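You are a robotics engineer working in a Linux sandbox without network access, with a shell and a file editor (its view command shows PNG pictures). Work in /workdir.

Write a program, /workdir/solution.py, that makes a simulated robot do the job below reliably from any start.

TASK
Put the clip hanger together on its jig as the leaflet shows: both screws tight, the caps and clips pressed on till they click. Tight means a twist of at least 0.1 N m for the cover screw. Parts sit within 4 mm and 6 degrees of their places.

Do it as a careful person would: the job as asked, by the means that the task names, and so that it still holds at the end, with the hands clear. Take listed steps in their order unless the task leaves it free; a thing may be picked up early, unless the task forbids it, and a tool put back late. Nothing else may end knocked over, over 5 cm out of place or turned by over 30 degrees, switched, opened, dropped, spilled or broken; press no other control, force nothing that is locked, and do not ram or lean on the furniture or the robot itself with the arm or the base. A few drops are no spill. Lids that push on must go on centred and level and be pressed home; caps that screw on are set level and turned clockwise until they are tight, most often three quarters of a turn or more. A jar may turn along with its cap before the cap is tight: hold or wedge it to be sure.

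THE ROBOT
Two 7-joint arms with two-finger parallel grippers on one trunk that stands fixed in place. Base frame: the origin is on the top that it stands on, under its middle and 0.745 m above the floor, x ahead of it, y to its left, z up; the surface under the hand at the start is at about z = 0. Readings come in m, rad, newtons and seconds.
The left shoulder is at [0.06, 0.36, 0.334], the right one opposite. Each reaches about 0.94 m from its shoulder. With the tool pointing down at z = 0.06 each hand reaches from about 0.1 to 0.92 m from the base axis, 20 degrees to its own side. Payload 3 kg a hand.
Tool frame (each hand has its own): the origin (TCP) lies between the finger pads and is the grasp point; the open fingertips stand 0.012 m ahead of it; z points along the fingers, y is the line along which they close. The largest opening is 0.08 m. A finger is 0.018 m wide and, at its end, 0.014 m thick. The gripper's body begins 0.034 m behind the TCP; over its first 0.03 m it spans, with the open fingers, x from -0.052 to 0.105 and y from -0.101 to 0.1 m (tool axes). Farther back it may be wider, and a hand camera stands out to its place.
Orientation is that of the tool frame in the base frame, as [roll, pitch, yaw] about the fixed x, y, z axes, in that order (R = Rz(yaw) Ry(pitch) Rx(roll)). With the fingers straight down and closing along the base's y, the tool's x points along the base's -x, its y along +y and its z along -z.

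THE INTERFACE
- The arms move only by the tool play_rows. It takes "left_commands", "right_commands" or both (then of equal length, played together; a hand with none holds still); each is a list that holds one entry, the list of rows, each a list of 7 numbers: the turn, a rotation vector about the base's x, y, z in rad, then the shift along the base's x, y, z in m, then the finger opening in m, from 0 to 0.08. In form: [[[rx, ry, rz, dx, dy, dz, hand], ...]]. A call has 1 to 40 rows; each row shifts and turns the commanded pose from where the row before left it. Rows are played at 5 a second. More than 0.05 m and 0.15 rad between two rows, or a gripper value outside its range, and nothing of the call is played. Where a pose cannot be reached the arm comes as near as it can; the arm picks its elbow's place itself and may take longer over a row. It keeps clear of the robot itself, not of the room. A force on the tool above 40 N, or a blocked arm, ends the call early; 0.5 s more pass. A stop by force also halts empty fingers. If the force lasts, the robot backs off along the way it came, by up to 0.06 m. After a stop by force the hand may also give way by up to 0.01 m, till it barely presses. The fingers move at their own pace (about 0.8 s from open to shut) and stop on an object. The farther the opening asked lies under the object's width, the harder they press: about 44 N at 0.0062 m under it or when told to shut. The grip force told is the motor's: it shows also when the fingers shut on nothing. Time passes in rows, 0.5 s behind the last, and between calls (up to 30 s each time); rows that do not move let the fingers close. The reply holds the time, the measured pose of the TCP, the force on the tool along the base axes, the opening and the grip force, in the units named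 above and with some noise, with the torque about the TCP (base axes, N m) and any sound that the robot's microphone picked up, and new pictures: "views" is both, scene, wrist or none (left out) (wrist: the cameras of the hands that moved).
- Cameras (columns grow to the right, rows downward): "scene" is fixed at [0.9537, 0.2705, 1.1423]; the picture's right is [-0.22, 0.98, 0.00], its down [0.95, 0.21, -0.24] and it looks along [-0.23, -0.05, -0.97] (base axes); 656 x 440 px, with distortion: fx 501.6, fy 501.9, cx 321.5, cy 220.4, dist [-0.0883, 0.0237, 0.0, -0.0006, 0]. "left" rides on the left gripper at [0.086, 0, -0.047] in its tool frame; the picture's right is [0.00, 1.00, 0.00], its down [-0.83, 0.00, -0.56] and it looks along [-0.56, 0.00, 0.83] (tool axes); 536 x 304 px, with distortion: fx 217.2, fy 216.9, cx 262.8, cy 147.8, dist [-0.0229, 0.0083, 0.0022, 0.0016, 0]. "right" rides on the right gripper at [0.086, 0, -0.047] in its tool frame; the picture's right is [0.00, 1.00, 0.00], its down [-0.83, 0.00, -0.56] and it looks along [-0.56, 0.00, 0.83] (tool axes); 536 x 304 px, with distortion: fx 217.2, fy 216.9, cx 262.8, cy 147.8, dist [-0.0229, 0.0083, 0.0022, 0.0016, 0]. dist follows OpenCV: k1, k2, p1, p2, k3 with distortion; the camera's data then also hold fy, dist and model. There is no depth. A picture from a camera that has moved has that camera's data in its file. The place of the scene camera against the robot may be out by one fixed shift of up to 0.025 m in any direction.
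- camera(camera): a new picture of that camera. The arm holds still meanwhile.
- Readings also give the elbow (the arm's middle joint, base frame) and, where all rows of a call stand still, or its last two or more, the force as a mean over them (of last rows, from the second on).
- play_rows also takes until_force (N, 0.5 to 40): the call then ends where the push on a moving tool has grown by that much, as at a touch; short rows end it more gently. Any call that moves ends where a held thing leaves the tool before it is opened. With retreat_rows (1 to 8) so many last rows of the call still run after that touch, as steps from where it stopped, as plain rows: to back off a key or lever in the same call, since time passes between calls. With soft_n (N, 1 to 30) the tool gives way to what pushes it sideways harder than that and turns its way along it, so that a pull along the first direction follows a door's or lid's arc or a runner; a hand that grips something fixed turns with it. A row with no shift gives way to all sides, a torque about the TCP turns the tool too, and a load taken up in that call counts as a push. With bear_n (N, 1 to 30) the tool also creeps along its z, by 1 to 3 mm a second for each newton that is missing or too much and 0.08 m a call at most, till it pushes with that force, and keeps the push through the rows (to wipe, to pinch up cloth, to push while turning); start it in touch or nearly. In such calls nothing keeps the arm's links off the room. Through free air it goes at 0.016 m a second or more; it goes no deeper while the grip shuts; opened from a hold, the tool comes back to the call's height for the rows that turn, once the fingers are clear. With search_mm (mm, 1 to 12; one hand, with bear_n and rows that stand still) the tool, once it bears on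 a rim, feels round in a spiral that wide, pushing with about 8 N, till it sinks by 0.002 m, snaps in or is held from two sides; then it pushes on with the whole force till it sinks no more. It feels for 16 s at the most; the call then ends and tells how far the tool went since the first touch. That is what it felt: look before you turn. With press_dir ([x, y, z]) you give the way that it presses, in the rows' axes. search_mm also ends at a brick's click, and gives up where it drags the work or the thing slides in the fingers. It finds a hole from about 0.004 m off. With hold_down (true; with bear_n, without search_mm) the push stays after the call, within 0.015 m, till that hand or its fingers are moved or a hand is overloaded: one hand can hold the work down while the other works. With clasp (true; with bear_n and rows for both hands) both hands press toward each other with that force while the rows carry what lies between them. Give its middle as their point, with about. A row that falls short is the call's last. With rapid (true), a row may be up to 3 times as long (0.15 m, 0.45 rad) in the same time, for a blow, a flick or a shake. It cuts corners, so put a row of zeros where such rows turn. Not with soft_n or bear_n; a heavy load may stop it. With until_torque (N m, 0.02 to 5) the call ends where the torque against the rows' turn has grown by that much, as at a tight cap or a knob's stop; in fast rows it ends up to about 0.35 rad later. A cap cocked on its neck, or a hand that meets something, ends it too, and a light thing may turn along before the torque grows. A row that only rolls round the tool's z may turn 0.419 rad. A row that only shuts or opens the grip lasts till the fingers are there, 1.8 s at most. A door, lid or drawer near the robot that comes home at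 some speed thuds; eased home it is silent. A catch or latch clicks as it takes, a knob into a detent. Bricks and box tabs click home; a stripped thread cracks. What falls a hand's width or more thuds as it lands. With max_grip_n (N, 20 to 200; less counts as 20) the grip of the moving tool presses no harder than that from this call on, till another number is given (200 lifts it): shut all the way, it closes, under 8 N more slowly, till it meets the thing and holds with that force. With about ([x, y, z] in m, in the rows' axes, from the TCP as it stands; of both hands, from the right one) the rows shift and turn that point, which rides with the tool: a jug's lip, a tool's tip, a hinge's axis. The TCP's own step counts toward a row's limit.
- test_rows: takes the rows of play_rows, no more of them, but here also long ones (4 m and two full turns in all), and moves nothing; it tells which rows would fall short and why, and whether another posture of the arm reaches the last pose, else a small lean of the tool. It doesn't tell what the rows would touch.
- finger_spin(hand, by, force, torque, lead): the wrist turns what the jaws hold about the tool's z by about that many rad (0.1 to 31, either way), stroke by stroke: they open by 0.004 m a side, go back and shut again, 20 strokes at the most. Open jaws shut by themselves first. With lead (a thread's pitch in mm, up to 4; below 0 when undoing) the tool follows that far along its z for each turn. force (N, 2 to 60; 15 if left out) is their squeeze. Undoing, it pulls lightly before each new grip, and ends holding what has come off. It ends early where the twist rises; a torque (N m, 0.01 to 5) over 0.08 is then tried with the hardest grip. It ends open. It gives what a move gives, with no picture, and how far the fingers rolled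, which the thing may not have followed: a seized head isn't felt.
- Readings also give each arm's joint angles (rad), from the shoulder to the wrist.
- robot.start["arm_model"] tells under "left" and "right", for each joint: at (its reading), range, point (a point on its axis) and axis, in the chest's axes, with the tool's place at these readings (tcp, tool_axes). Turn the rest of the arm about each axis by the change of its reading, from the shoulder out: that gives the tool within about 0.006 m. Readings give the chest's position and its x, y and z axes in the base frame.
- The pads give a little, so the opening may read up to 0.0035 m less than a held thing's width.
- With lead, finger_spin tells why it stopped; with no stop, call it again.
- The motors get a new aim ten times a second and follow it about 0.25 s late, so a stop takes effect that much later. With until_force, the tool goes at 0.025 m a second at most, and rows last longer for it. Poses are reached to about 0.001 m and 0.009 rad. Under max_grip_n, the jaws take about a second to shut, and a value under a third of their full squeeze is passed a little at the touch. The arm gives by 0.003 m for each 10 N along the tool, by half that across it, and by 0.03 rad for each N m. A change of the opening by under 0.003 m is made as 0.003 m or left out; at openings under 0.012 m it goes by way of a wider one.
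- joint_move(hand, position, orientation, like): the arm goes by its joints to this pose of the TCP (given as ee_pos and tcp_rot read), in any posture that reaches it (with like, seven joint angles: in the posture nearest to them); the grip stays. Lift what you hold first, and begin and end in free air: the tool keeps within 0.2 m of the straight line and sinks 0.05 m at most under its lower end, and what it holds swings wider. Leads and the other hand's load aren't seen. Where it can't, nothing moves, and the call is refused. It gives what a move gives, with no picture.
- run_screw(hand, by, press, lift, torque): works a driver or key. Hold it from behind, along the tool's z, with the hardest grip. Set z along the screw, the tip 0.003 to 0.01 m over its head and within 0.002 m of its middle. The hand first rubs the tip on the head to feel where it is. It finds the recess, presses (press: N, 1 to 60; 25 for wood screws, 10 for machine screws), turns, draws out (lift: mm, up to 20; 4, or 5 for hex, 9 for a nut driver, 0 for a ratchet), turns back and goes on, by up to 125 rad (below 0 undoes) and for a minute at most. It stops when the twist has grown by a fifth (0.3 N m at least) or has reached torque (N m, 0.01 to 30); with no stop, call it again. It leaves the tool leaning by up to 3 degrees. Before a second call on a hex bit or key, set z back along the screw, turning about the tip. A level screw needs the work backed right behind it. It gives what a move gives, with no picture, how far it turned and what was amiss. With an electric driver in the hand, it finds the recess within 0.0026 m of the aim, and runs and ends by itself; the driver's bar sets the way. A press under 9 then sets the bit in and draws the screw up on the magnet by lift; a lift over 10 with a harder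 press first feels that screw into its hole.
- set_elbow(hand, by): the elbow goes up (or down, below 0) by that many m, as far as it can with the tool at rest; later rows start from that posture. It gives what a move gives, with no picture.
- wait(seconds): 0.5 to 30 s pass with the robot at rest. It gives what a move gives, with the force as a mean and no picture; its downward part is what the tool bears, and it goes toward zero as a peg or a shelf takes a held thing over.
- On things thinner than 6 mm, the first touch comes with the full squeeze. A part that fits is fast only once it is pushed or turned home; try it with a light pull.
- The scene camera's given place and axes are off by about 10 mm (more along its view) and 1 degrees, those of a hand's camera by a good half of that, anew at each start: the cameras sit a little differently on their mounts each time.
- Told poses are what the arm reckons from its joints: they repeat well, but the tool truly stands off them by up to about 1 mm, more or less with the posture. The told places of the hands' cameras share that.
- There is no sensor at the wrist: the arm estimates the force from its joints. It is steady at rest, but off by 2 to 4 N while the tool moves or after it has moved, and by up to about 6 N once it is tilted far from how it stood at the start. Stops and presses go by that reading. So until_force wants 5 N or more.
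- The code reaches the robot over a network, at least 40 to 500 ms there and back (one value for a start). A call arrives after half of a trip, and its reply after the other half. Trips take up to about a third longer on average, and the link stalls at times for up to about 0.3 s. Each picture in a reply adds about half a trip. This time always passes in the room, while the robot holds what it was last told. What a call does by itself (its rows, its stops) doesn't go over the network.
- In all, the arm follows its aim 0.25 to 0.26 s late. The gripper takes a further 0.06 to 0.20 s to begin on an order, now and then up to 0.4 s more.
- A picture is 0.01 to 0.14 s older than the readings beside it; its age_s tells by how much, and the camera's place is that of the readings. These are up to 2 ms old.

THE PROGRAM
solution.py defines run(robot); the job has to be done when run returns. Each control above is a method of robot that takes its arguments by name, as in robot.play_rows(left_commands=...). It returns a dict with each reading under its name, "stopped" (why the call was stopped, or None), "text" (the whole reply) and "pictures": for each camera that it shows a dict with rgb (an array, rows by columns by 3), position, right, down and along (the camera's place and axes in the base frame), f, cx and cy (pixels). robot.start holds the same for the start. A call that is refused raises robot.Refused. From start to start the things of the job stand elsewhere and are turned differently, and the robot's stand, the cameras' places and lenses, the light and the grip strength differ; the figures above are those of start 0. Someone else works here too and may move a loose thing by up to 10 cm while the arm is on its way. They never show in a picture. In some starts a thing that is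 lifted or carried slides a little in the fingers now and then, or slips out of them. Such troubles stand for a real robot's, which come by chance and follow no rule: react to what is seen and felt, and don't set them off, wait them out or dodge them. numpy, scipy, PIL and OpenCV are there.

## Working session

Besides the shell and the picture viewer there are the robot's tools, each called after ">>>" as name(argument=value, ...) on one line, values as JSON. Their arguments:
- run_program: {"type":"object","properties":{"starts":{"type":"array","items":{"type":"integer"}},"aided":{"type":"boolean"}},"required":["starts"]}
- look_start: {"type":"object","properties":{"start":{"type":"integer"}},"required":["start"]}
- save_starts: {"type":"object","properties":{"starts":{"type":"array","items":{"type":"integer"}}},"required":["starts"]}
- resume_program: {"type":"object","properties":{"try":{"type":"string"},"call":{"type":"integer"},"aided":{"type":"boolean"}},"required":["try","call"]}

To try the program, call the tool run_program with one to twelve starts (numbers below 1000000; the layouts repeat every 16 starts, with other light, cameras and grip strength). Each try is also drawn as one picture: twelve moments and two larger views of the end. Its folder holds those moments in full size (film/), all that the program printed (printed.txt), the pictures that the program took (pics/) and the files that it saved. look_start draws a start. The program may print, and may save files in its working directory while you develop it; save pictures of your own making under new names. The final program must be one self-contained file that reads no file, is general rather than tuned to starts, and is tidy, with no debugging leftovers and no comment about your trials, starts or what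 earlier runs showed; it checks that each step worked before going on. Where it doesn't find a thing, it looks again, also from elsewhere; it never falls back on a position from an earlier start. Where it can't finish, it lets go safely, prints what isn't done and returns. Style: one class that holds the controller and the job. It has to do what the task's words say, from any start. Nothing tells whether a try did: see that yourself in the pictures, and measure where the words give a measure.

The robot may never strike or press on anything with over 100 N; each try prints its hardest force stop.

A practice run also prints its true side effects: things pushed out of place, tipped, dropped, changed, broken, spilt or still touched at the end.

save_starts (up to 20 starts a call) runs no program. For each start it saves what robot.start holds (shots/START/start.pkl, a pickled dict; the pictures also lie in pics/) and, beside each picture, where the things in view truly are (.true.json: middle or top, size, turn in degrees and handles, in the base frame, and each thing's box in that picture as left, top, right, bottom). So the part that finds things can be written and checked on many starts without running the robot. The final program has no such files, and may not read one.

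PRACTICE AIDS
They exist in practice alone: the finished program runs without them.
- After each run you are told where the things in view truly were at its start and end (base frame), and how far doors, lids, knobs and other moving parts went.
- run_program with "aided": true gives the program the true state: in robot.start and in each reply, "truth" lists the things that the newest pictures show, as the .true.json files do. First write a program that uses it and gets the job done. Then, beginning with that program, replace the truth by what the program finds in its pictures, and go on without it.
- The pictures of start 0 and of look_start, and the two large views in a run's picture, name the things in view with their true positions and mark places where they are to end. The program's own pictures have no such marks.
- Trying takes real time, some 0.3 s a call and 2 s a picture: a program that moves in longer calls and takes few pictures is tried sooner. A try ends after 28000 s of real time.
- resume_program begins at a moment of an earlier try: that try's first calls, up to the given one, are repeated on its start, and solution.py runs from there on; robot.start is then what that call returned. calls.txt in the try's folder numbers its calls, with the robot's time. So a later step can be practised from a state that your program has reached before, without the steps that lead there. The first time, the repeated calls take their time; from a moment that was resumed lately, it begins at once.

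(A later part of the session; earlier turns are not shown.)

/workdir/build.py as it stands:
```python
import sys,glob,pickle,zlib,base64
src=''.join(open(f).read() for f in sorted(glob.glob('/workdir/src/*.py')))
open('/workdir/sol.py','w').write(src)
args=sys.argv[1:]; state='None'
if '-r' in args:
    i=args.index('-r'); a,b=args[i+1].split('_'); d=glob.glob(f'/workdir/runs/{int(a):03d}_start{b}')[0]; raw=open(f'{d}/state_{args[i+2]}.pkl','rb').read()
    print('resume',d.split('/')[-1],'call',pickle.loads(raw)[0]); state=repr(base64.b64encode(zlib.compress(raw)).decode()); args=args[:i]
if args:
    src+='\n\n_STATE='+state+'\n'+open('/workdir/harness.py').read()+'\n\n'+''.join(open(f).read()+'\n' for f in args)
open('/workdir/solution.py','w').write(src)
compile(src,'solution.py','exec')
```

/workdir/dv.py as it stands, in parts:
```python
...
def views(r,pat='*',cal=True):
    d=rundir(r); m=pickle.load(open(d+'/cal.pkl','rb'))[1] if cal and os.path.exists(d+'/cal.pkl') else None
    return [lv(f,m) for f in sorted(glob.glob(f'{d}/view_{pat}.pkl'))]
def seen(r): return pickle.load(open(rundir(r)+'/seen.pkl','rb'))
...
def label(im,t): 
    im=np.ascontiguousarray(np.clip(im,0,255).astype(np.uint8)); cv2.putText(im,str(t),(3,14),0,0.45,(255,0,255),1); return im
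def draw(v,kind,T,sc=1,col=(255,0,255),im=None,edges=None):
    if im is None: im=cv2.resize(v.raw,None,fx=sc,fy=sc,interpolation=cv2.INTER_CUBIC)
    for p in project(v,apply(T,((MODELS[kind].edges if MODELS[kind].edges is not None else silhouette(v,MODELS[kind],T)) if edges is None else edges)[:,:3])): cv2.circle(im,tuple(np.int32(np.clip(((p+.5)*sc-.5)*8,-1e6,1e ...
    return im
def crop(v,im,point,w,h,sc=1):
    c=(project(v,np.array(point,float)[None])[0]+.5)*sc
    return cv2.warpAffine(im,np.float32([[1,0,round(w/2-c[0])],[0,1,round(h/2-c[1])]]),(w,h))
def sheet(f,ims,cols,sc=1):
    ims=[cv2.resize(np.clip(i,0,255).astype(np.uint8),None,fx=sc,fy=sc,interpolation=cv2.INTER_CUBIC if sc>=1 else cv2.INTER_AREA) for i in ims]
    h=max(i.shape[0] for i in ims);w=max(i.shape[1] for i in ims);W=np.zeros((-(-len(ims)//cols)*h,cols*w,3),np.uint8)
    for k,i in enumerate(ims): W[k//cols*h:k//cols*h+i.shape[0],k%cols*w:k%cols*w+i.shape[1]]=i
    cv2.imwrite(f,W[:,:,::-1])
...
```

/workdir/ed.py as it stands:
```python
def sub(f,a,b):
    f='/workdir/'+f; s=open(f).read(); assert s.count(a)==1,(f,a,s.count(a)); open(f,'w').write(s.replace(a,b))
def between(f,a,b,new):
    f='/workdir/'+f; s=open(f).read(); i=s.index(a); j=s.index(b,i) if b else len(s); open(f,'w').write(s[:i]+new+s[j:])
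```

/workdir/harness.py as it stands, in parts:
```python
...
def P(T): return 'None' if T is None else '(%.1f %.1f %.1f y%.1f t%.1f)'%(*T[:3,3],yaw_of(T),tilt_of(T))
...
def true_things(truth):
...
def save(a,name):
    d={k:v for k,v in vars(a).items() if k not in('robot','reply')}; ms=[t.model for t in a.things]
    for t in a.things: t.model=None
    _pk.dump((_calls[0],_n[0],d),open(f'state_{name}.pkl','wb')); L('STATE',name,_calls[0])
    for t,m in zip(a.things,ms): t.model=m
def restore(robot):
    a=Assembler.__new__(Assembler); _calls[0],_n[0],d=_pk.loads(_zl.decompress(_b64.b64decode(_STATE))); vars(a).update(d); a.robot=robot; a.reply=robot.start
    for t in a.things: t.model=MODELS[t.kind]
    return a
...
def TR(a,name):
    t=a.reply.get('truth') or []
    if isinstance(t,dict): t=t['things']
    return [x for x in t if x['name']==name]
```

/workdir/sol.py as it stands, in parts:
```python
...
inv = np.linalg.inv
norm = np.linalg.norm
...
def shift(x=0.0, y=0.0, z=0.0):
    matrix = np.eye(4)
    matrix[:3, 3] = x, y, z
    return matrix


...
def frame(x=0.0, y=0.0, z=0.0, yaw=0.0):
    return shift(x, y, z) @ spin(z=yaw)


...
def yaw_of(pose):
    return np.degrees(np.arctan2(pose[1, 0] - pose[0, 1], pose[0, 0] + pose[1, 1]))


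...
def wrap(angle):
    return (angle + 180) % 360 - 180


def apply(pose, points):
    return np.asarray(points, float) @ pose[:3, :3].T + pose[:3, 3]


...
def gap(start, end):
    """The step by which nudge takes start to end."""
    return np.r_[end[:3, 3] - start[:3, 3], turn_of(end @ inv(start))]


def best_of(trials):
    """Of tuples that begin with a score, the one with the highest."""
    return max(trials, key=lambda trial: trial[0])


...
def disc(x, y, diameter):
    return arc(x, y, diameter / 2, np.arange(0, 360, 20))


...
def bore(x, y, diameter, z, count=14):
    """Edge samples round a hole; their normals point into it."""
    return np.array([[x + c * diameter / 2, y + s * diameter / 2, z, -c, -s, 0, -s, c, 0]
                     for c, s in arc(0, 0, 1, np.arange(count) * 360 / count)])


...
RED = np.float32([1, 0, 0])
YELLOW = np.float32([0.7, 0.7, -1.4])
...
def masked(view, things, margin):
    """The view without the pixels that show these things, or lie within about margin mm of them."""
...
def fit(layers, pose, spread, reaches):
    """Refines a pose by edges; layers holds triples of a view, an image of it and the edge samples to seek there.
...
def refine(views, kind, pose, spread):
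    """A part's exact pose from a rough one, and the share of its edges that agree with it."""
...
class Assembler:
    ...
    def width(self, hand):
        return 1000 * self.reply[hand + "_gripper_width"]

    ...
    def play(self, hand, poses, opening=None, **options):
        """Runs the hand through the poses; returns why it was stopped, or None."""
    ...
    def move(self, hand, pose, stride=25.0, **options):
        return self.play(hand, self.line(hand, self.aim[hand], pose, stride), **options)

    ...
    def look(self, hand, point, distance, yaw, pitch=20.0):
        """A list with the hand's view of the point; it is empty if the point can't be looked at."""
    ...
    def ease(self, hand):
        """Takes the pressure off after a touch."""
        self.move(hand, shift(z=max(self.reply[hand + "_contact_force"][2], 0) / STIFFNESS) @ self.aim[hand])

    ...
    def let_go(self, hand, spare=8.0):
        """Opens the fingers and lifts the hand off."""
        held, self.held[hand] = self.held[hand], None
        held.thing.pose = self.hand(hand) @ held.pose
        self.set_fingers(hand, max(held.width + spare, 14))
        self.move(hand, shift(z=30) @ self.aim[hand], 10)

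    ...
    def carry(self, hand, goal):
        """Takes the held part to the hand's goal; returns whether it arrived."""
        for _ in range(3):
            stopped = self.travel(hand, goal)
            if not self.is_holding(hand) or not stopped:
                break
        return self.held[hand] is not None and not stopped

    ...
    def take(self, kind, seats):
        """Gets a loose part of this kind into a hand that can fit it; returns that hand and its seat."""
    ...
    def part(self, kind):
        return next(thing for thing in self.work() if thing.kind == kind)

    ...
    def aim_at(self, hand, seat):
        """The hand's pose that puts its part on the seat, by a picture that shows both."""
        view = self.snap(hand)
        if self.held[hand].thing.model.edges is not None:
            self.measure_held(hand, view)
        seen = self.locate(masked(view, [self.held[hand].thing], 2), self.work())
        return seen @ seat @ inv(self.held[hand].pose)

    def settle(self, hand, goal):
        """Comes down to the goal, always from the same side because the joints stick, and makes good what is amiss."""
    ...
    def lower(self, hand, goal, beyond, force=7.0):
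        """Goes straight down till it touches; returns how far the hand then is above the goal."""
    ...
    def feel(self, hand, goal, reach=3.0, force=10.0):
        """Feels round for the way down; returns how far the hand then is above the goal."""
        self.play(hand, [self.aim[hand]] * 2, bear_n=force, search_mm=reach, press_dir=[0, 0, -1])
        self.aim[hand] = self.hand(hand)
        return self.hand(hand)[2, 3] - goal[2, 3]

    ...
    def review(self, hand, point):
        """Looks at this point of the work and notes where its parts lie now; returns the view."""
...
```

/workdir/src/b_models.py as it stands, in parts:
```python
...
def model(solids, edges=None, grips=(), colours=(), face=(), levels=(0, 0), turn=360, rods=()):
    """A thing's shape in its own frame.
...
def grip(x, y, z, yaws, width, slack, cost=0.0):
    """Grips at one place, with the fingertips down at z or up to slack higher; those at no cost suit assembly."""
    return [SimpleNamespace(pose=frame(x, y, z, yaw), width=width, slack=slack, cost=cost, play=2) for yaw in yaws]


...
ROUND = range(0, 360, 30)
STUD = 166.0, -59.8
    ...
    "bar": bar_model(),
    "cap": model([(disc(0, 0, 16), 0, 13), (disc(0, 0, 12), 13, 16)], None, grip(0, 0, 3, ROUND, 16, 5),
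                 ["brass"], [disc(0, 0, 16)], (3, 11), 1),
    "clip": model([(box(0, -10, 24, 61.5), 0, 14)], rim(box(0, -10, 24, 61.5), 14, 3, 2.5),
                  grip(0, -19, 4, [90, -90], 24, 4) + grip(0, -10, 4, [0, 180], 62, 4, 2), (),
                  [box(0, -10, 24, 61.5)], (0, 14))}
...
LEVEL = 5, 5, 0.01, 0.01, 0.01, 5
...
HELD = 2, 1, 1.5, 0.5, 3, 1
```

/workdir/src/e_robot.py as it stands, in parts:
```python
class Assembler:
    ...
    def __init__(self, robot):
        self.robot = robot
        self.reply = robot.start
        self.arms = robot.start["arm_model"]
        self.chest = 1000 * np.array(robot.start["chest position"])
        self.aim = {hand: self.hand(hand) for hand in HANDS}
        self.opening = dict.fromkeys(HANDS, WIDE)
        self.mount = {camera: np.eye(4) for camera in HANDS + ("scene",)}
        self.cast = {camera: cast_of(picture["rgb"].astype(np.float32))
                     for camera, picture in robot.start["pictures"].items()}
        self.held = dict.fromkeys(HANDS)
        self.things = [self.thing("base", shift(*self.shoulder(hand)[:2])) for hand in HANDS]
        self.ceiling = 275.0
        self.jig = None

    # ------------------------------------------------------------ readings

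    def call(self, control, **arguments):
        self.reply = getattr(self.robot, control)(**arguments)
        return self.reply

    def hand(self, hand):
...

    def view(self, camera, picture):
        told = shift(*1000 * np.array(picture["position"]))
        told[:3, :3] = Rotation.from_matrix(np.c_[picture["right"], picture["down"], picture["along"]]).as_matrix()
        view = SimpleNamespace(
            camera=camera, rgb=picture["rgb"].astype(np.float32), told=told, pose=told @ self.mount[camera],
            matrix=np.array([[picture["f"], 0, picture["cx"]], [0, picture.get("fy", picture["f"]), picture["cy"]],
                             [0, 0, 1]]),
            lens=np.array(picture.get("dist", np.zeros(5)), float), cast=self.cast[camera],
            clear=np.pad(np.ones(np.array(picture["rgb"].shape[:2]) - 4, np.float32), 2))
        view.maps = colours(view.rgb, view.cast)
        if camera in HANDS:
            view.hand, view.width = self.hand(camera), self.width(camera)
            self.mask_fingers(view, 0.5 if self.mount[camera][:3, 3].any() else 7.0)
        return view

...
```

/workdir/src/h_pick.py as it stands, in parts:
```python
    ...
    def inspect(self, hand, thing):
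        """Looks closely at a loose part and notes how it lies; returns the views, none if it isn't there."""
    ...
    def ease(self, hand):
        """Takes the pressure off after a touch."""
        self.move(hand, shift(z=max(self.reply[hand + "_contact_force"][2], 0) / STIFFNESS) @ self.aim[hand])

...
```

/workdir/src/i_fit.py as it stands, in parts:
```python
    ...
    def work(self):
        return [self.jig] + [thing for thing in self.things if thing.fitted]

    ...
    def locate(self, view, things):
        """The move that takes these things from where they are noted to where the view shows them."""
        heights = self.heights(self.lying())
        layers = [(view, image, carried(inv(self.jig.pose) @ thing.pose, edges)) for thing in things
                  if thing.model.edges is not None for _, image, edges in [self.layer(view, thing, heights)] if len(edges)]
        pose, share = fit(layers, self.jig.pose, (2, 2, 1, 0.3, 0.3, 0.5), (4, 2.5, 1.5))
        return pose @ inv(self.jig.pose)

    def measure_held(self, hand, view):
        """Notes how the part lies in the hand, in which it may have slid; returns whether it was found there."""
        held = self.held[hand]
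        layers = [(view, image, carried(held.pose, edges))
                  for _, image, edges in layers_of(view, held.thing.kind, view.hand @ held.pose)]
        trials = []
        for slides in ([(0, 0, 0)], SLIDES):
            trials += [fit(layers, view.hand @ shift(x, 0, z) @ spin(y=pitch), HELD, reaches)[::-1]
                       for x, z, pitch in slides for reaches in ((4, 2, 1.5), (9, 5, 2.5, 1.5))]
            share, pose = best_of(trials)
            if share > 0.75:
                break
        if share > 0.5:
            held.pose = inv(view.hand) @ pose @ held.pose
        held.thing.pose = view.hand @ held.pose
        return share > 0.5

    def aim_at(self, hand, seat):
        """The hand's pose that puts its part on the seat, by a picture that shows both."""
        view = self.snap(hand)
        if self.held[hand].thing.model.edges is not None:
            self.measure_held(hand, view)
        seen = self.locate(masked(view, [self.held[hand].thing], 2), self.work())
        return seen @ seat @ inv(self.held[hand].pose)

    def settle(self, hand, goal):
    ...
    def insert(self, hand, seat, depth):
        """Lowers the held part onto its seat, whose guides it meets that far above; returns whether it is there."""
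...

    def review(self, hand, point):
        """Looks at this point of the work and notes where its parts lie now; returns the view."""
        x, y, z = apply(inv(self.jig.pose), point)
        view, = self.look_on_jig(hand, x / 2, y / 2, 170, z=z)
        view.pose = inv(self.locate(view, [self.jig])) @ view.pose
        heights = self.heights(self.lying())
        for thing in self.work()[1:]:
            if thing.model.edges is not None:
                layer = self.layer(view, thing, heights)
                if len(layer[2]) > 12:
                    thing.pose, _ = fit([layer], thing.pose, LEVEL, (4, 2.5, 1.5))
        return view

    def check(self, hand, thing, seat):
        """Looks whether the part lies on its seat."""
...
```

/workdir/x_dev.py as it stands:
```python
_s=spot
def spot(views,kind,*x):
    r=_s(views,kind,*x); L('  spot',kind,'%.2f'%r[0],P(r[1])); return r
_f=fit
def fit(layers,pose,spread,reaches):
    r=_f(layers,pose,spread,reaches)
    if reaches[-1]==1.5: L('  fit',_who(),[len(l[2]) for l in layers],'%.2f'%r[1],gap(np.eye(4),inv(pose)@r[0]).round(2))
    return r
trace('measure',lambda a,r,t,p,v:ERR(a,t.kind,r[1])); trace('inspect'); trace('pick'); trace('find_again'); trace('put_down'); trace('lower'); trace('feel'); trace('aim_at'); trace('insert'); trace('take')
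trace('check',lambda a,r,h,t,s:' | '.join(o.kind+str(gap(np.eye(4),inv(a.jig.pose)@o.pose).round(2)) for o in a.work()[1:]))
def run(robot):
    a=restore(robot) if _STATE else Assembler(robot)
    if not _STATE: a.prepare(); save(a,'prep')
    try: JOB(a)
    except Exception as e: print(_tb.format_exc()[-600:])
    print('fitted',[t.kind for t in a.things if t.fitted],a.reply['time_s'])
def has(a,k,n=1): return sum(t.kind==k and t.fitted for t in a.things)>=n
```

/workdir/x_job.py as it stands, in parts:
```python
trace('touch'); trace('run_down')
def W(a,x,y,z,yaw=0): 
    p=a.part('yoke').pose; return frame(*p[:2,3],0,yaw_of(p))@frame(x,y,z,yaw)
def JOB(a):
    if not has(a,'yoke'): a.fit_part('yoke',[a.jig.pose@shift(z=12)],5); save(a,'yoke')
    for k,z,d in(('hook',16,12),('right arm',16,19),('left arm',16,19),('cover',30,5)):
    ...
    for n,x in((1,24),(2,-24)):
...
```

```bash
cd /workdir && cat > lg.sh <<'EOF'
#!/bin/bash
# lg.sh RUN_START [from-pattern] [n] [exclude]
d=$(ls -d /workdir/runs/$(printf %03d ${1%_*})_start${1#*_})
sed -n "/${2:-.}/,\$p" $d/log.txt | grep -vE "${4:-spot|  fit|raiseelbow|travel|survey|settle|ease |setfing}" | sed -E 's/ +/ /g; s/row [0-9]+ \((left|right) hand\): //; s/views=wrist //; s/until_//g; s/\.00//g' | cut -c1-${5:-170} | head -${3:-60}
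EOF
chmod +x lg.sh; ./lg.sh 27_0 . 75
```

```text
 #395 1353s lower l f=6 (663.7 147.1 50.4 y-19.1 t0.4) w0.0 F [-1. -0. 2.] TOUCH 
lower left (664.2 147.1 47.0 y-19.4 t0.0) 3 6 -> 3.40 
touch left [664.2 147.1 35. ] 0 -> 3.40 
 #397 1355s straddle l (663.4 147.1 54.6 y-19.1 t0.4) w0.0 F [-1. -1. 0.] 
 #399 1357s straddle l (663.6 147.1 48.8 y-19.1 t0.3) w19.9 F [-1. 1. 1.] 
 #400 1359s tighten l (663.5 146.9 48.7 y30.9 t0.5) w19.9 F [-1. -1. 0.] 
 #402 1364s tighten l t=0.13 (664.4 147.4 48.3 y-56.3 t0.3) w9.2 F [-1. 0. 0.] the torque grew by the amount asked 
 #403 1365s tighten l t=0.35 (664.4 147.9 48.3 y-79.3 t0.4) w8.5 F [4. 2. 2.] 
 #405 1370s tighten l (664.0 147.1 49.0 y31.0 t0.6) w19.5 F [-1. -0. 0.] 
 #407 1372s tighten l t=0.13 (663.5 146.9 49.0 y24.2 t0.5) w8.7 F [0. 0. 1.] the torque grew by the amount asked 
 #408 1376s tighten l t=0.35 (664.5 147.2 48.7 y-79.6 t0.7) w8.5 F [2. 0. 0.] 
 #410 1381s tighten l (663.3 146.4 48.8 y30.9 t0.5) w19.6 F [-0. -0. 1.] 
 #412 1383s tighten l t=0.13 (663.0 146.5 48.8 y28.5 t0.4) w8.5 F [-0. 2. 1.] the torque grew by the amount asked 
 #413 1387s tighten l t=0.35 (664.1 148.2 48.8 y-79.7 t0.8) w8.5 F [1. 4. 2.] 
 #416 1390s liftoff l (663.7 146.5 60.3 y-79.5 t0.7) w19.5 F [-0. -0. 0.] 
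 #417 1392s JOB l (663.7 146.5 60.3 y-79.5 t0.7) w19.5 F [-0. -0. 0.] 
 #421 1402s lower l f=6 (665.0 194.6 50.6 y-15.2 t0.4) w0.0 F [-1. 1. 2.] TOUCH 
lower left (664.2 195.1 47.0 y-15.3 t0.0) 3 6 -> 3.60 
touch left [664.2 195.1 35. ] 0 -> 3.60 
 #423 1403s straddle l (664.7 194.7 53.6 y-15.2 t0.4) w0.0 F [-1. 1. 0.] 
 #425 1406s straddle l (664.9 194.7 49.0 y-15.7 t0.4) w19.9 F [-1. 0. -0.] 
 #426 1408s tighten l (664.1 195.1 48.6 y34.5 t0.2) w19.9 F [-1. -0. 1.] 
 #428 1412s tighten l t=0.13 (664.5 194.6 48.4 y-38.0 t0.3) w8.9 F [-1. 0. 1.] the torque grew by the amount asked 
 #429 1414s tighten l t=0.35 (664.9 194.9 48.4 y-75.1 t0.4) w9.0 F [-2. 1. 1.] 
 #431 1418s tighten l (664.7 194.7 48.7 y34.8 t0.2) w19.9 F [-2. -1. 0.] 
 #433 1420s tighten l t=0.13 (664.4 194.2 48.7 y34.2 t0.2) w9.0 F [-2. 0. 1.] the torque grew by the amount asked 
 #434 1424s tighten l t=0.35 (664.7 194.2 48.4 y-75.3 t0.2) w9.5 F [ 0. -0. -0.] 
 #436 1428s tighten l (664.6 194.9 49.1 y35.0 t0.5) w20.4 F [-2. 0. -1.] 
 #438 1431s tighten l t=0.13 (664.5 194.5 49.1 y27.9 t0.4) w9.0 F [-1. -1. 1.] the torque grew by the amount asked 
 #439 1434s tighten l t=0.35 (664.6 194.7 48.7 y-75.0 t0.3) w9.5 F [-2. 2. 0.] 
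 #442 1437s liftoff l (664.7 194.8 60.6 y-75.0 t0.3) w20.4 F [-1. 0. 0.] 
 #443 1438s JOB l (664.8 194.7 60.5 y-75.0 t0.3) w20.4 F [-1. 0. -0.] 
 #445 1443s review l (717.3 172.0 121.0 y0.2 t20.1) w20.4 F [-2. 1. -0.] 
studs [724.85701548 336.94433975 30.558877 ] [724.79994693 4.42562007 30512838] 332.5191856653481
 #447 1449s inspect l (672.8 548.0 146.5 y89.4 t20.0) w20.4 F [-1. -0. -1.] 
measure bar(672.9 524.3 0.0 y179.2 t0.0) (670.9 524.2 0.0 y180.0 t0.0) [v103] -> [0.72 (670.1 524.5 -0.0 y179.7 t0.0)] err [-0.8 1. -0.5] yaw -0.3 tilt 0
measure bar(672.9 524.3 0.0 y179.2 t0.0) (672.9 524.3 0.0 y179.2 t0.0) [v103] -> [0.72 (670.1 524.5 -0.0 y179.7 t0.0)] err [-0.8 1. -0.5] yaw -0.3 tilt 0
inspect left bar(670.1 524.5 -0.0 y179.7 t0.0) -> [v103] 
 #450 1463s pick l (668.9 551.9 57.8 y-180.0 t0.2) w28.3 F [-2. 0. 1.] 
measure bar(670.1 524.5 -0.0 y179.7 t0.0) (670.1 524.5 -0.0 y179.7 t0.0) [v104] -> [0.75 (667.2 524.6 0.0 y179.7 t0.0)] err [-3.8 1.1 -0.5] yaw -0.3 tilt 0
measure bar(670.1 524.5 -0.0 y179.7 t0.0) (667.2 524.6 0.0 y179.7 t0.0) [v103 v104] -> [0.73 (670.3 524.6 0.0 y179.7 t0.0)] err [-0.7 1.1 -0.5] yaw -0.3 tilt 0
 #451 1464s pick l (669.0 551.7 42.9 y-180.0 t0.2) w28.3 F [-1. 0. 0.] 
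 #452 1466s pick l f=8 (669.3 551.3 12.2 y-180.0 t0.2) w28.3 F [-1. -1. 0.] 
pick left bar(670.3 524.6 0.0 y179.7 t0.0) {pose=(0.0 -28.0 14.0 y0.0 t0.0) width=14 opening=28 play=2 suits=True cost=0.57} [v103] -> True 
take bar [(724.8 170.7 30.3 y90.0 t0.0)] -> [left (724.8 170.7 30.3 y90.0 t0.0)] 
 #456 1478s aimat l (754.2 170.7 87.0 y89.7 t0.4) w13.0 F [-0. 1. 0.] 
aim_at left (724.8 170.7 30.3 y90.0 t0.0) -> (752.8 171.3 45.1 y90.3 t0.3) 
 #457 1479s insert l (753.8 171.0 70.9 y90.2 t0.1) w13.0 F [-1. -0. -0.] 
 #458 1480s aimat l (753.5 170.8 70.7 y90.2 t0.1) w13.0 F [-1. -1. -0.] 
aim_at left (724.8 170.7 30.3 y90.0 t0.0) -> (752.6 171.7 44.8 y90.3 t0.2) 
 #461 1489s lower l f=7 (753.2 171.4 42.6 y90.2 t0.3) w13.0 F [-2. -0. 4.] 
lower left (752.6 171.7 44.8 y90.3 t0.2) 4 -> -2.16 
insert left (724.8 170.7 30.3 y90.0 t0.0) 19 -> True 
 #463 1492s letgo l (753.0 171.2 70.7 y90.2 t0.4) w19.1 F [-1. 1. -1.] 
 #466 1498s review l (723.9 171.8 129.2 y-0.1 t19.7) w19.1 F [-1. 1. -1.] 
check left bar(723.9 169.4 30.3 y89.7 t0.0) (724.8 170.7 30.3 y90.0 t0.0) -> True yoke[-0.27 0.41 12.21 0.09 0.09 -0.03] | cover[-0.02 0.34 30. -0. -0. -0.26] | right arm
STATE bar 466
 #468 1502s JOB l (539.2 186.3 51.0 y0.0 t19.7) w19.1 F [-1. 2. 0.] 
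 #470 1506s JOB l (534.6 186.0 42.2 y-0.3 t10.2) w19.1 F [-1. -1. 1.] 
 #472 1509s JOB l (525.3 174.4 46.7 y-30.1 t20.2) w19.1 F [-1. 1. 2.] 
STATE bar2 472
```

```bash
cd /workdir && cat > t12.py <<'EOF'
exec(open('dv.py').read().split("if __name__")[0])
ims=[]
for v in views('27_0','*JOB*',cal=False)[-3:]:
    tr=min((x for x in true_things(v.truth) if x[0]=='cap'),key=lambda x:norm(x[2]-(505,186,8)))
    pose,share=refine([v],'cap',frame(*tr[2][:2],0),LEVEL); print(tr[3],P(pose),share)
    im=draw(v,'cap',pose,7)
    ims.append(label(crop(v,im,tr[2],400,400,7),v.name))
sheet('v/a.png',ims,3)
EOF
python3 t12.py
```

```text
{'name': 'domed cap', 'centre': [0.505, 0.186, 0.008], 'size': [0.016, 0.016, 0.016], 'yaw': -133.0, 'tilt': 0, 'foot_top_z': [0.0, 0.016]} (503.8 188.5 -0.0 y-46.8 t0.0) 0.32372542360124984
{'name': 'domed cap', 'centre': [0.505, 0.186, 0.008], 'size': [0.016, 0.016, 0.016], 'yaw': -133.0, 'tilt': 0, 'foot_top_z': [0.0, 0.016]} (504.6 188.8 -0.0 y20.6 t0.0) 0.3141140273102558
{'name': 'domed cap', 'centre': [0.505, 0.186, 0.008], 'size': [0.016, 0.016, 0.016], 'yaw': -133.0, 'tilt': 0, 'foot_top_z': [0.0, 0.016]} (506.5 188.4 -0.0 y29.1 t0.0) 0.4109550198774203
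```

View /workdir/v/a.png

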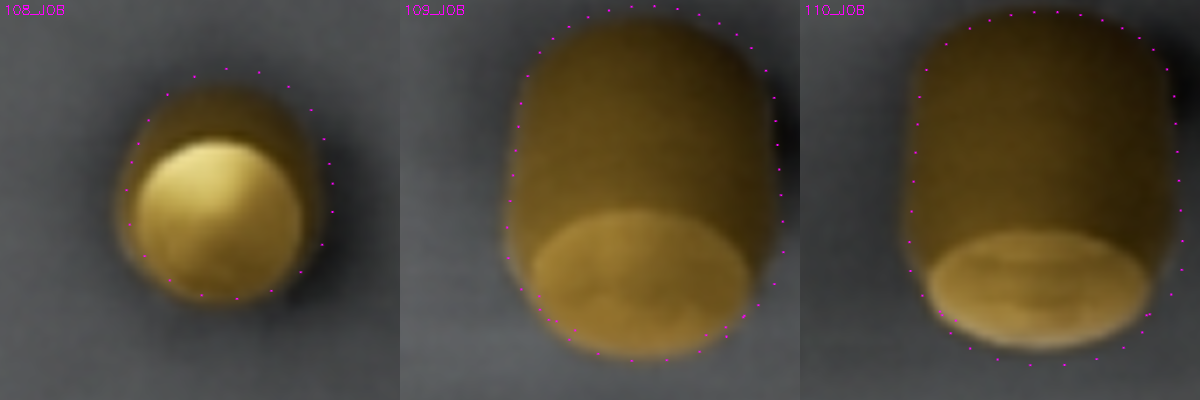

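```bash
cd /workdir && cat > t12.py <<'EOF'
exec(open('dv.py').read().split("if __name__")[0])
vs=views('27_0','*JOB*',cal=False)[-3:]
for tint in (RED,YELLOW,np.float32([1,.3,-1])):
  out=[]
  for d in(12,12.4,12.8,13.2):
    for z in(14,14.5,15,15.5,16):
        e=bore(0,0,d,z,24)*[1,1,1,-1,-1,1,1,1,1]
        pose,share=fit([(v,v.rgb@tint,e) for v in vs],frame(505,188,0),LEVEL,(6,4,2.5,1.5))
        out.append((round(share,2),d,z,P(pose)))
  print(sorted(out)[::-1][:3])
EOF
python3 t12.py
```

```text
[(np.float64(0.77), 13.2, 15, '(505.3 188.5 0.0 y8.1 t0.0)'), (np.float64(0.76), 12.4, 15, '(505.3 188.4 0.0 y0.0 t0.0)'), (np.float64(0.75), 12.8, 15, '(505.4 188.4 0.0 y0.9 t0.0)')]
[(np.float64(0.76), 12.4, 15, '(505.2 188.4 -0.0 y0.0 t0.0)'), (np.float64(0.75), 13.2, 15, '(505.1 188.4 0.0 y0.1 t0.0)'), (np.float64(0.7), 12.8, 15, '(505.2 188.3 -0.0 y0.4 t0.0)')]
[(np.float64(0.77), 12.4, 15, '(505.2 188.4 0.0 y0.0 t0.0)'), (np.float64(0.76), 12.8, 15, '(505.2 188.5 0.0 y0.1 t0.0)'), (np.float64(0.72), 13.2, 15, '(505.2 188.4 0.0 y10.1 t0.0)')]
```

```bash
cd /workdir && python3 - <<'EOF'
from ed import *
sub('src/b_models.py','''model([(disc(0, 0, 16), 0, 13), (disc(0, 0, 12), 13, 16)], None, grip(0, 0, 3, ROUND, 16, 5),
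                 ["brass"]''','''model([(disc(0, 0, 16), 0, 13), (disc(0, 0, 12.8), 13, 15.5)],
                 bore(0, 0, 12.8, 15, 24) * [1, 1, 1, -1, -1, 1, 1, 1, 1], grip(0, 0, 5, ROUND, 16, 3),
                 ["brass"]''')
sub('src/b_models.py','grip(0, -19, 4, [90, -90], 24, 4) + grip(0, -10, 4, [0, 180], 62, 4, 2)','grip(0, -10, 5, [0, 180], 61.5, 3) + grip(0, -10, 4, [90, -90], 24, 4, 1)')
EOF
cat > x_cap.py <<'EOF'
def show(a,hand,goal,w=''):
    r=a.reply; print(w,gap(goal,a.hand(hand)).round(1),r[hand+'_contact_force'],'w%.1f'%a.width(hand),(r['stopped'] or '')[:40],{k:v for k,v in r.items() if 'sound' in k or 'mic' in k or 'hear' in k})
def JOB(a):
    p=apply(a.part('right arm').pose,(*STUD,0))
    seats=[frame(*p[:2],42,y) for y in sorted(ROUND,key=lambda y:abs(wrap(y)))]
    hand,seat=a.take('cap',seats); t=a.held[hand].thing
    a.carry(hand,shift(z=32)@seat@inv(a.held[hand].pose)); goal=a.aim_at(hand,seat); a.move(hand,shift(z=13)@goal); goal=a.aim_at(hand,seat)
    a.settle(hand,shift(z=10)@goal); z=a.lower(hand,goal,2); show(a,hand,goal,'low')
    if z>5.5: a.feel(hand,goal); show(a,hand,goal,'feel')
    save(a,'capon')
    for k in range(10):
        a.play(hand,[shift(z=-1.5)@a.aim[hand]]*3); show(a,hand,goal)
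        if a.reply[hand+'_contact_force'][2]>30 or a.reply['stopped']: break
    a.ease(hand); a.let_go(hand); a.review(hand,seat[:3,3]); print(TR(a,'domed cap'))
EOF
python3 build.py x_dev.py x_job.py x_cap.py -r 27_0 bar2
```

```text
resume 027_start0 call 472
```

>>> resume_program(try="027_start0", call=472, aided=true)

```text
start 0: the program ran to its end; ended at 1568 s after 32 calls; force stops 0; side effects: none; picture: runs/028_start0/film.png
truly, at the start (base frame, m): pinned yoke middle [0.85, -0.16, 0.012], turned 89.0 degrees; brass hook middle [0.473, -0.292, 0.005], turned 87.0 degrees; left hanger arm middle [0.822, 0.209, 0.017], turned 59.0 degrees; right hanger arm middle [0.734, 0.422, 0.017], turned 21.0 degrees; yoke cover middle [0.585, -0.165, 0.021], turned 180.0 degrees; cranked trouser bar middle [0.671, 0.536, 0.008], turned 180.0 degrees; cover screw middle [0.725, -0.075, 0.004], turned -48.0 degrees; cover screw middle [0.707, -0.266, 0.012], turned 18.0 degrees; domed cap middle [0.462, -0.112, 0.008], turned -164.0 degrees; trouser clip middle [0.632, 0.637, 0.007], turned 163.0 degrees; domed cap middle [0.505, 0.186, 0.008], turned -133.0 degrees; trouser clip middle [0.475, 0.336, 0.007], turned -39.0 degrees; fittings board middle [0.667, -0.205, 0.009], turned 90.0 degrees; stubby screwdriver middle [0.501, 0.636, 0.052], turned -77.0 degrees; leaflet middle [0.307, 0.21, 0.133], turned 95.0 degrees; screwdriver stand middle [0.5, 0.638, 0.019], turned 106.0 degrees
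truly, at the end (base frame, m): pinned yoke middle [0.665, 0.17, 0.024], turned 90.0 degrees; brass hook middle [0.62, 0.17, 0.023], turned 90.0 degrees; left hanger arm middle [0.693, 0.073, 0.033], turned 90.0 degrees; right hanger arm middle [0.694, 0.266, 0.033], turned 90.0 degrees; yoke cover middle [0.665, 0.17, 0.033], turned -90.0 degrees; cranked trouser bar middle [0.738, 0.169, 0.038], turned 90.0 degrees; cover screw middle [0.665, 0.146, 0.032], turned 155.0 degrees; cover screw middle [0.665, 0.194, 0.032], turned 105.0 degrees; domed cap middle [0.462, -0.112, 0.008], turned -164.0 degrees; trouser clip middle [0.632, 0.637, 0.007], turned 163.0 degrees; domed cap middle [0.726, 0.336, 0.05], turned -114.0 degrees; trouser clip middle [0.475, 0.336, 0.007], turned -39.0 degrees; leaflet middle [0.307, 0.21, 0.133], turned 95.0 degrees; stubby screwdriver middle [0.501, 0.636, 0.052], turned -78.0 degrees
low [-0.1 -0.6  5.6 -0.1  0.2  0.2] [-0.7, 0.6, 0.6] w14.7  {}
feel [ 4.   1.4 -1.  -0.2  0.3  0.2] [-0.9, 0.3, 1.6] w14.7 stopped in row 2 (left hand): it sank an {}
 [ 4.1  1.3 -1.1 -0.2  0.3  0.2] [-2.8, 0.5, 4.7] w14.7  {}
 [ 4.2  1.3 -1.2 -0.2  0.5  0.2] [-3.7, 0.4, 7.1] w14.7  {}
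 [ 4.8  1.1 -1.6 -0.2  0.3  0.2] [-4.3, -0.3, 8.5] w14.7  {}
 [ 5.1  1.1 -1.7 -0.2  0.3  0.2] [-3.7, 0.2, 11.7] w14.7  {}
 [ 5.3  1.1 -1.8 -0.2  0.3  0.2] [-5.3, 0.2, 14.2] w14.7  {}
 [ 5.3  1.  -1.8 -0.2  0.2  0.2] [-7.7, 0.2, 18.3] w14.7  {}
 [ 5.7  1.  -1.9 -0.2  0.2  0.2] [-8.7, 0.1, 20.0] w14.7  {}
 [ 6.1  1.1 -2.1 -0.2  0.   0.2] [-7.0, 0.6, 21.2] w14.7  {}
 [ 6.1  1.3 -3.1 -0.2  0.   0.2] [-9.4, 0.2, 23.1] w14.7  {'heard': 'snap'}
 [ 6.3  1.3 -3.5 -0.1  0.   0.2] [-9.5, 0.4, 24.7] w14.7  {}
[{'name': 'domed cap', 'centre': [0.462, -0.112, 0.008], 'size': [0.016, 0.016, 0.016], 'yaw': -164.0, 'tilt': 0, 'foot_top_z': [0.0, 0.016]}, {'name': 'domed cap', 'centre': [0.726, 0.336, 0.05], 'size': [0.016, 0.016, 0.016], 'yaw': -114.0, 'tilt': 0, 'foot_top_z': [0.042, 0.058]}]
fitted ['yoke', 'cover', 'right arm', 'left arm', 'bar', 'hook', 'screw', 'screw'] 1567.7
```

```bash
cd /workdir && ./lg.sh 28_0 . 30 'raiseelbow|travel|ease |setfing' 200 | head -32; cat > t12.py <<'EOF'
exec(open('dv.py').read().split("if __name__")[0])
ims=[]
for v in views('28_0','*',cal=False)[:4]:
    tr=min((x for x in true_things(v.truth) if x[0]=='cap'),key=lambda x:norm(x[2]-v.hand[:3,3]))
    pose=v.hand@v.held['left'][1] if v.held else [p for k,p,f in v.things if k=='cap' and p[1,3]>0][0]
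    print(v.name,tr[2],tr[3]['tilt'],apply(inv(v.hand),tr[2]).round(1),apply(inv(v.hand)@pose,(0,0,8)).round(1))
    im=draw(v,'cap',pose,4)
    ims.append(label(crop(v,im,tr[2],380,380,4),v.name))
sheet('v/a.png',ims,4)
EOF
python3 t12.py
```

```text
 #474 1513s inspect l (533.9 174.7 47.6 y-21.5 t9.9) w19.1 F [-2. -1. -1.] 
 spot cap 0.84 (505.2 188.0 0.0 y0.0 t0.0)
 spot cap 0.84 (504.6 188.3 0.0 y0.0 t0.0)
 fit refine [24] 0.98 [ 0.99 -0.64 -0. 0. 0. 0.01]
 fit refine [24] 0.97 [ 0.91 -0.75 -0. 0. 0. 0.02]
measure cap(504.9 185.6 0.0 y0.0 t0.0) (504.6 188.3 0.0 y0.0 t0.0) [v111] -> [0.97 (504.9 187.8 -0.0 y0.2 t0.0)] err [-0.1 1.8 -0. ] yaw 0.2 tilt 0
 fit refine [24] 0.97 [ 0.39 -1.1 -0. 0. 0. -0. ]
 fit refine [24] 0.97 [ 0.74 -0.91 -0. 0. 0. 0.02]
measure cap(504.9 185.6 0.0 y0.0 t0.0) (504.9 185.6 0.0 y0.0 t0.0) [v111] -> [0.97 (504.9 187.8 -0.0 y2.6 t0.0)] err [-0.1 1.8 -0. ] yaw -0.4 tilt 0
inspect left cap(504.9 187.8 -0.0 y2.6 t0.0) -> [v111] 
 #477 1518s pick l (504.4 188.1 62.8 y2.6 t0.1) w30.0 F [-1. -1. 1.] 
 fit refine [24] 0.99 [ 1.44 -1.05 -0. 0. 0. 0. ]
 fit refine [24] 0.99 [ 1.77 0.3 -0. -0. 0. 0. ]
measure cap(504.9 187.8 -0.0 y2.6 t0.0) (504.9 187.8 -0.0 y2.6 t0.0) [v112] -> [0.99 (505.2 188.1 -0.0 y-8.3 t0.0)] err [ 0.2 2.1 -0. ] yaw -0.3 tilt 0
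 fit refine [24, 24] 0.95 [ 1.26 -0.16 0. 0. 0. 0.15]
 fit refine [24, 24] 0.95 [ 1.23 -0.19 0. 0. 0. 0.17]
measure cap(504.9 187.8 -0.0 y2.6 t0.0) (505.2 188.1 -0.0 y-8.3 t0.0) [v111 v112] -> [0.95 (505.0 187.9 -0.0 y-16.1 t0.0)] err [ 0. 1.9 -0. ] yaw -0.1 tilt 0
 #478 1519s pick l (504.5 188.1 47.2 y-16.3 t0.0) w30.0 F [-2. -0. 2.] 
 #479 1522s pick l f=8 (505.0 188.2 17.6 y-16.1 t0.1) w30.0 F [-2. -1. 2.] 
pick left cap(505.0 187.9 -0.0 y-16.1 t0.0) {pose=(0.0 0.0 17.0 y0.0 t0.0) width=16 opening=30 play=2 suits=True cost=0.57} [v111] -> True 
take cap [(724.2 335.7 42.0 y0.0 t0.0) (724.2 335.7 42.0 y30.0 t0.0) (724.2 335.7 42.0 y-30.0 t0.0) (724.2 335.7 42.0 y60.0 t0.0) (724.2 335.7 42.0 y-60.0 t0.0) (724.2 335.7 42.0 y90.0 t0.0)] -> [left
 #482 1527s aimat l (723.5 335.2 91.6 y-0.1 t0.4) w14.7 F [-1. -0. -0.] 
 fit measureheld [24] 0.80 [-0.02 0.78 -0.43 0.01 0.58 0. ]
 fit measureheld [24] 0.80 [-0.02 0.78 -0.42 0.01 0.58 0. ]
 fit locate [65, 92, 72, 72, 109] 0.69 [ 1.82 1.71 1.59 1.82 -0.07 -0.23]
aim_at left (724.2 335.7 42.0 y0.0 t0.0) -> (724.9 336.4 59.9 y-0.2 t1.2) 
 #483 1528s JOB l (724.2 336.4 74.1 y-0.2 t1.0) w14.7 F [-2. 1. 0.] 
 #484 1529s aimat l (724.2 336.2 72.9 y-0.2 t1.1) w14.7 F [-2. -0. 0.] 
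 fit measureheld [24] 0.73 [-0.06 0.09 -0.04 -0. 0.06 0. ]
 fit measureheld [24] 0.62 [ 0.17 0.25 0.07 -0. -23.69 -0. ]
111_inspect [505. 186.   8.] 0 [-23.8   0.1 -44.4] [-23.7  -0.3 -44.3]
112_pick [505. 186.   8.] 0 [  0.5  -2.  -54.8] [  0.5  -0.1 -54.8]
113_aimat [725. 334.  81.] 0 [  1.4  -1.2 -10.6] [ 0.1  0.  -9.6]
114_aimat [725. 336.  63.] 1 [ 1.  -0.3 -9.9] [ -0.    0.8 -10. ]
```

View /workdir/v/a.png

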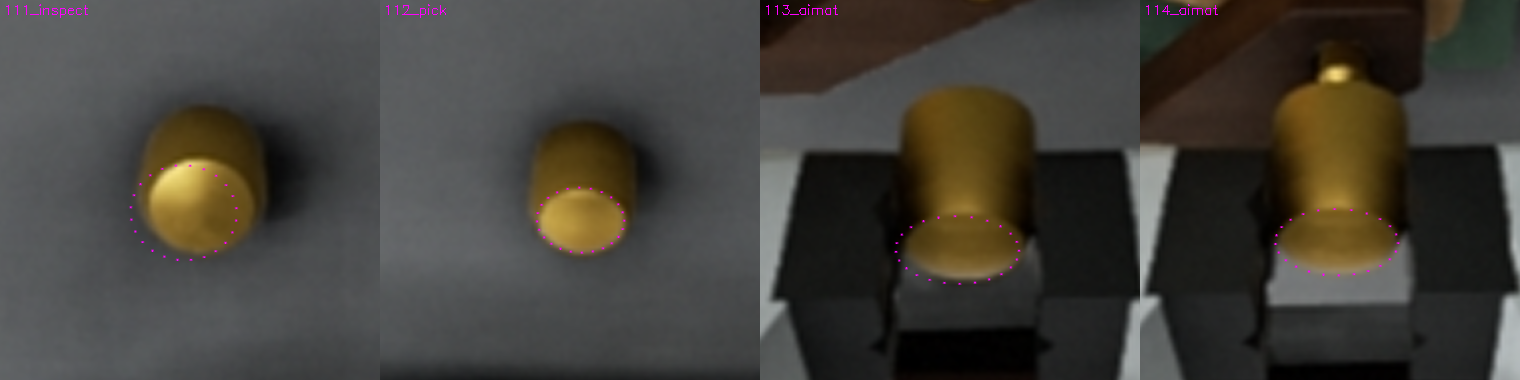

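```bash
cd /workdir && ./lg.sh 28_0 '#484' 200 'raiseelbow|travel|ease |setfing' 200 | awk '!/measureheld/ || $4>0.7' | head -24
```

```text
 #484 1529s aimat l (724.2 336.2 72.9 y-0.2 t1.1) w14.7 F [-2. -0. 0.] 
 fit measureheld [24] 0.73 [-0.06 0.09 -0.04 -0. 0.06 0. ]
 fit measureheld [24] 0.72 [ 2.68 0.11 0.27 0.01 4.98 -0. ]
 fit measureheld [24] 0.76 [ 0.03 0.13 2.26 0.02 -2.34 0. ]
 fit measureheld [24] 0.75 [-11.82 0.56 4.3 0. -54.46 0.01]
 fit measureheld [24] 0.71 [-0.54 -0.08 -0.37 0.02 4.04 -0. ]
 fit measureheld [24] 0.73 [-0.06 0.09 -0.04 -0. 0.06 0. ]
 fit measureheld [24] 0.73 [-0.1 0.11 -0.01 -0. -8.72 -0. ]
 fit measureheld [24] 0.72 [ -0.4 0.02 -0.49 0.01 -13.59 0. ]
 fit measureheld [24] 0.76 [ 4.32 -0.06 0.04 -0.01 1.61 0. ]
 fit measureheld [24] 0.74 [-0.14 -0.24 -0.21 0.01 10.39 -0. ]
 fit measureheld [24] 0.76 [ 0.26 -0.07 0.07 -0.01 1. -0. ]
 fit measureheld [24] 0.76 [ 0.12 -0.03 0.23 -0.01 -7.06 -0. ]
 fit measureheld [24] 0.76 [ 0.1 -0.11 0.23 -0. -7.26 -0. ]
 fit measureheld [24] 0.76 [ 0.08 -0.08 0.24 -0.01 -16.28 -0. ]
 fit locate [60, 92, 72, 70, 110] 0.68 [ 0.24 1.44 0.1 0.94 0.01 -0.29]
aim_at left (724.2 335.7 42.0 y0.0 t0.0) -> (720.7 334.9 62.9 y-0.3 t7.7) 
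 #485 1533s settle l (720.4 335.3 72.7 y-0.4 t7.3) w14.7 F [-1. -0. 0.] 
 #486 1535s settle l (720.8 334.4 73.1 y-0.1 t7.9) w14.7 F [-2. -0. 0.] 
 #487 1537s lower l f=7 (720.6 334.3 68.5 y-0.1 t8.0) w14.7 F [-1. 1. 1.] TOUCH 
lower left (720.7 334.9 62.9 y-0.3 t7.7) 2 -> 5.56 
 #489 1548s feel l bear_n=10 search_=3 press_d=[0 0 -1] (724.7 336.3 61.9 y-0.1 t8.1) w14.7 F [-1. 0. 2.] SANK {'the left tool went since the first touch': [039, 017, -065]}
feel left (720.7 334.9 62.9 y-0.3 t7.7) -> -1.04 
STATE capon 489
```

```bash
cd /workdir
python3 - <<'EOF'
from ed import *
sub('src/i_fit.py','''            share, pose = best_of(trials)
            if share > 0.75:
''','''            share, pose = max(trials, key=lambda trial: trial[0] - 0.02 * norm(gap(np.eye(4), inv(view.hand) @ trial[1]) / HELD))
            if share > 0.65:
''')
sub('src/i_fit.py','''        seen = self.locate(masked(view, [self.held[hand].thing], 2), self.work())
        return seen @ seat @ inv(self.held[hand].pose)
''','''        seen = self.locate(masked(view, [self.held[hand].thing], 2), self.work()) @ seat
        return frame(*seen[:2, 3], seat[2, 3], yaw_of(seen)) @ inv(self.held[hand].pose)
''')
sub('src/e_robot.py','''        self.reply = getattr(self.robot, control)(**arguments)
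''','''        self.reply = getattr(self.robot, control)(**arguments)
        self.clicks += any(sound in str(self.reply.get("heard")) for sound in ("snap", "click"))
''')
sub('src/e_robot.py','''        self.jig = None
''','''        self.jig = None
        self.clicks = 0
''')
sub('src/e_robot.py','''    def view(self''','''    def force(self, hand):
        return np.array(self.reply[hand + "_contact_force"])

    def view(self''')
sub('src/h_pick.py','self.reply[hand + "_contact_force"][2]','self.force(hand)[2]')
sub('src/i_fit.py','    def review(','''    def press(self, hand, slant):
        """Pushes down ever harder, and toward the hook by the share slant of that, till it clicks."""
        clicks, rest, total = self.clicks, self.force(hand) * (1, 1, 0), np.zeros(3)
        for _ in range(24):
            force = self.force(hand) - rest
            step = np.r_[(force[:2] + slant * max(force[2], 0) * self.jig.pose[:2, 1]) / 8, -1.2]
            if self.clicks > clicks or norm(self.force(hand)) > 37:
                break
            if self.play(hand, [shift(*step) @ self.aim[hand]] * 2):
                return self.ease(hand)
            total += step
        self.move(hand, shift(*-total) @ self.aim[hand], 3)
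        self.aim[hand] = self.hand(hand)

    def review(''')
sub('harness.py','vars(a).update(d); a.robot','a.clicks=0; vars(a).update(d); a.robot')
EOF
cat > x_cap.py <<'EOF'
def JOB(a):
    for k,s in(('right arm',1),('left arm',-1)):
        p=apply(a.part(k).pose,(s*STUD[0],STUD[1],0))
        seats=[frame(*p[:2],42,y) for y in sorted(ROUND,key=lambda y:abs(wrap(y)))]
        hand,seat=a.take('cap',seats); t=a.held[hand].thing
        ok=a.insert(hand,seat,7); a.press(hand,0); a.let_go(hand); print(ok,a.clicks,a.check(hand,t,seat))
    save(a,'caps')
    t=min((t for t in a.things if t.kind=='clip'),key=lambda t:t.pose[1,3]); a.inspect('left',t)
    for turn in(0,180): a.look('left',apply(t.pose,(0,-10,7)),100,yaw_of(t.pose)+turn,-25)
    print(P(t.pose))
    save(a,'caps2')
EOF
python3 build.py x_dev.py x_job.py x_cap.py -r 27_0 bar2
```

```text
resume 027_start0 call 472
```

>>> resume_program(try="027_start0", call=472, aided=true)

```text
start 0: the program ran to its end; ended at 1670 s after 82 calls; force stops 0; side effects: none; picture: runs/029_start0/film.png
truly, at the start (base frame, m): pinned yoke middle [0.85, -0.16, 0.012], turned 89.0 degrees; brass hook middle [0.473, -0.292, 0.005], turned 87.0 degrees; left hanger arm middle [0.822, 0.209, 0.017], turned 59.0 degrees; right hanger arm middle [0.734, 0.422, 0.017], turned 21.0 degrees; yoke cover middle [0.585, -0.165, 0.021], turned 180.0 degrees; cranked trouser bar middle [0.671, 0.536, 0.008], turned 180.0 degrees; cover screw middle [0.725, -0.075, 0.004], turned -48.0 degrees; cover screw middle [0.707, -0.266, 0.012], turned 18.0 degrees; domed cap middle [0.462, -0.112, 0.008], turned -164.0 degrees; trouser clip middle [0.632, 0.637, 0.007], turned 163.0 degrees; domed cap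 middle [0.505, 0.186, 0.008], turned -133.0 degrees; trouser clip middle [0.475, 0.336, 0.007], turned -39.0 degrees; fittings board middle [0.667, -0.205, 0.009], turned 90.0 degrees; stubby screwdriver middle [0.501, 0.636, 0.052], turned -77.0 degrees; leaflet middle [0.307, 0.21, 0.133], turned 95.0 degrees; screwdriver stand middle [0.5, 0.638, 0.019], turned 106.0 degrees
truly, at the end (base frame, m): brass hook middle [0.62, 0.17, 0.023], turned 90.0 degrees; left hanger arm middle [0.693, 0.074, 0.033], turned 90.0 degrees; right hanger arm middle [0.694, 0.267, 0.033], turned 90.0 degrees; yoke cover middle [0.665, 0.171, 0.033], turned -90.0 degrees; cranked trouser bar middle [0.738, 0.17, 0.038], turned 90.0 degrees; domed cap middle [0.725, 0.004, 0.05], turned -53.0 degrees; trouser clip middle [0.632, 0.637, 0.007], turned 163.0 degrees; domed cap middle [0.726, 0.336, 0.05], turned -32.0 degrees; trouser clip middle [0.475, 0.336, 0.007], turned -39.0 degrees; leaflet middle [0.307, 0.21, 0.133], turned 95.0 degrees; stubby screwdriver middle [0.501, 0.636, 0.052], turned -78.0 degrees; screwdriver stand middle [0.5, 0.638, 0.019], turned 106.0 degrees
True 1 True
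True 2 True
(482.2 345.8 0.0 y-38.5 t0.0)
fitted ['yoke', 'cover', 'right arm', 'left arm', 'bar', 'hook', 'cap', 'cap', 'screw', 'screw'] 1670.0
```

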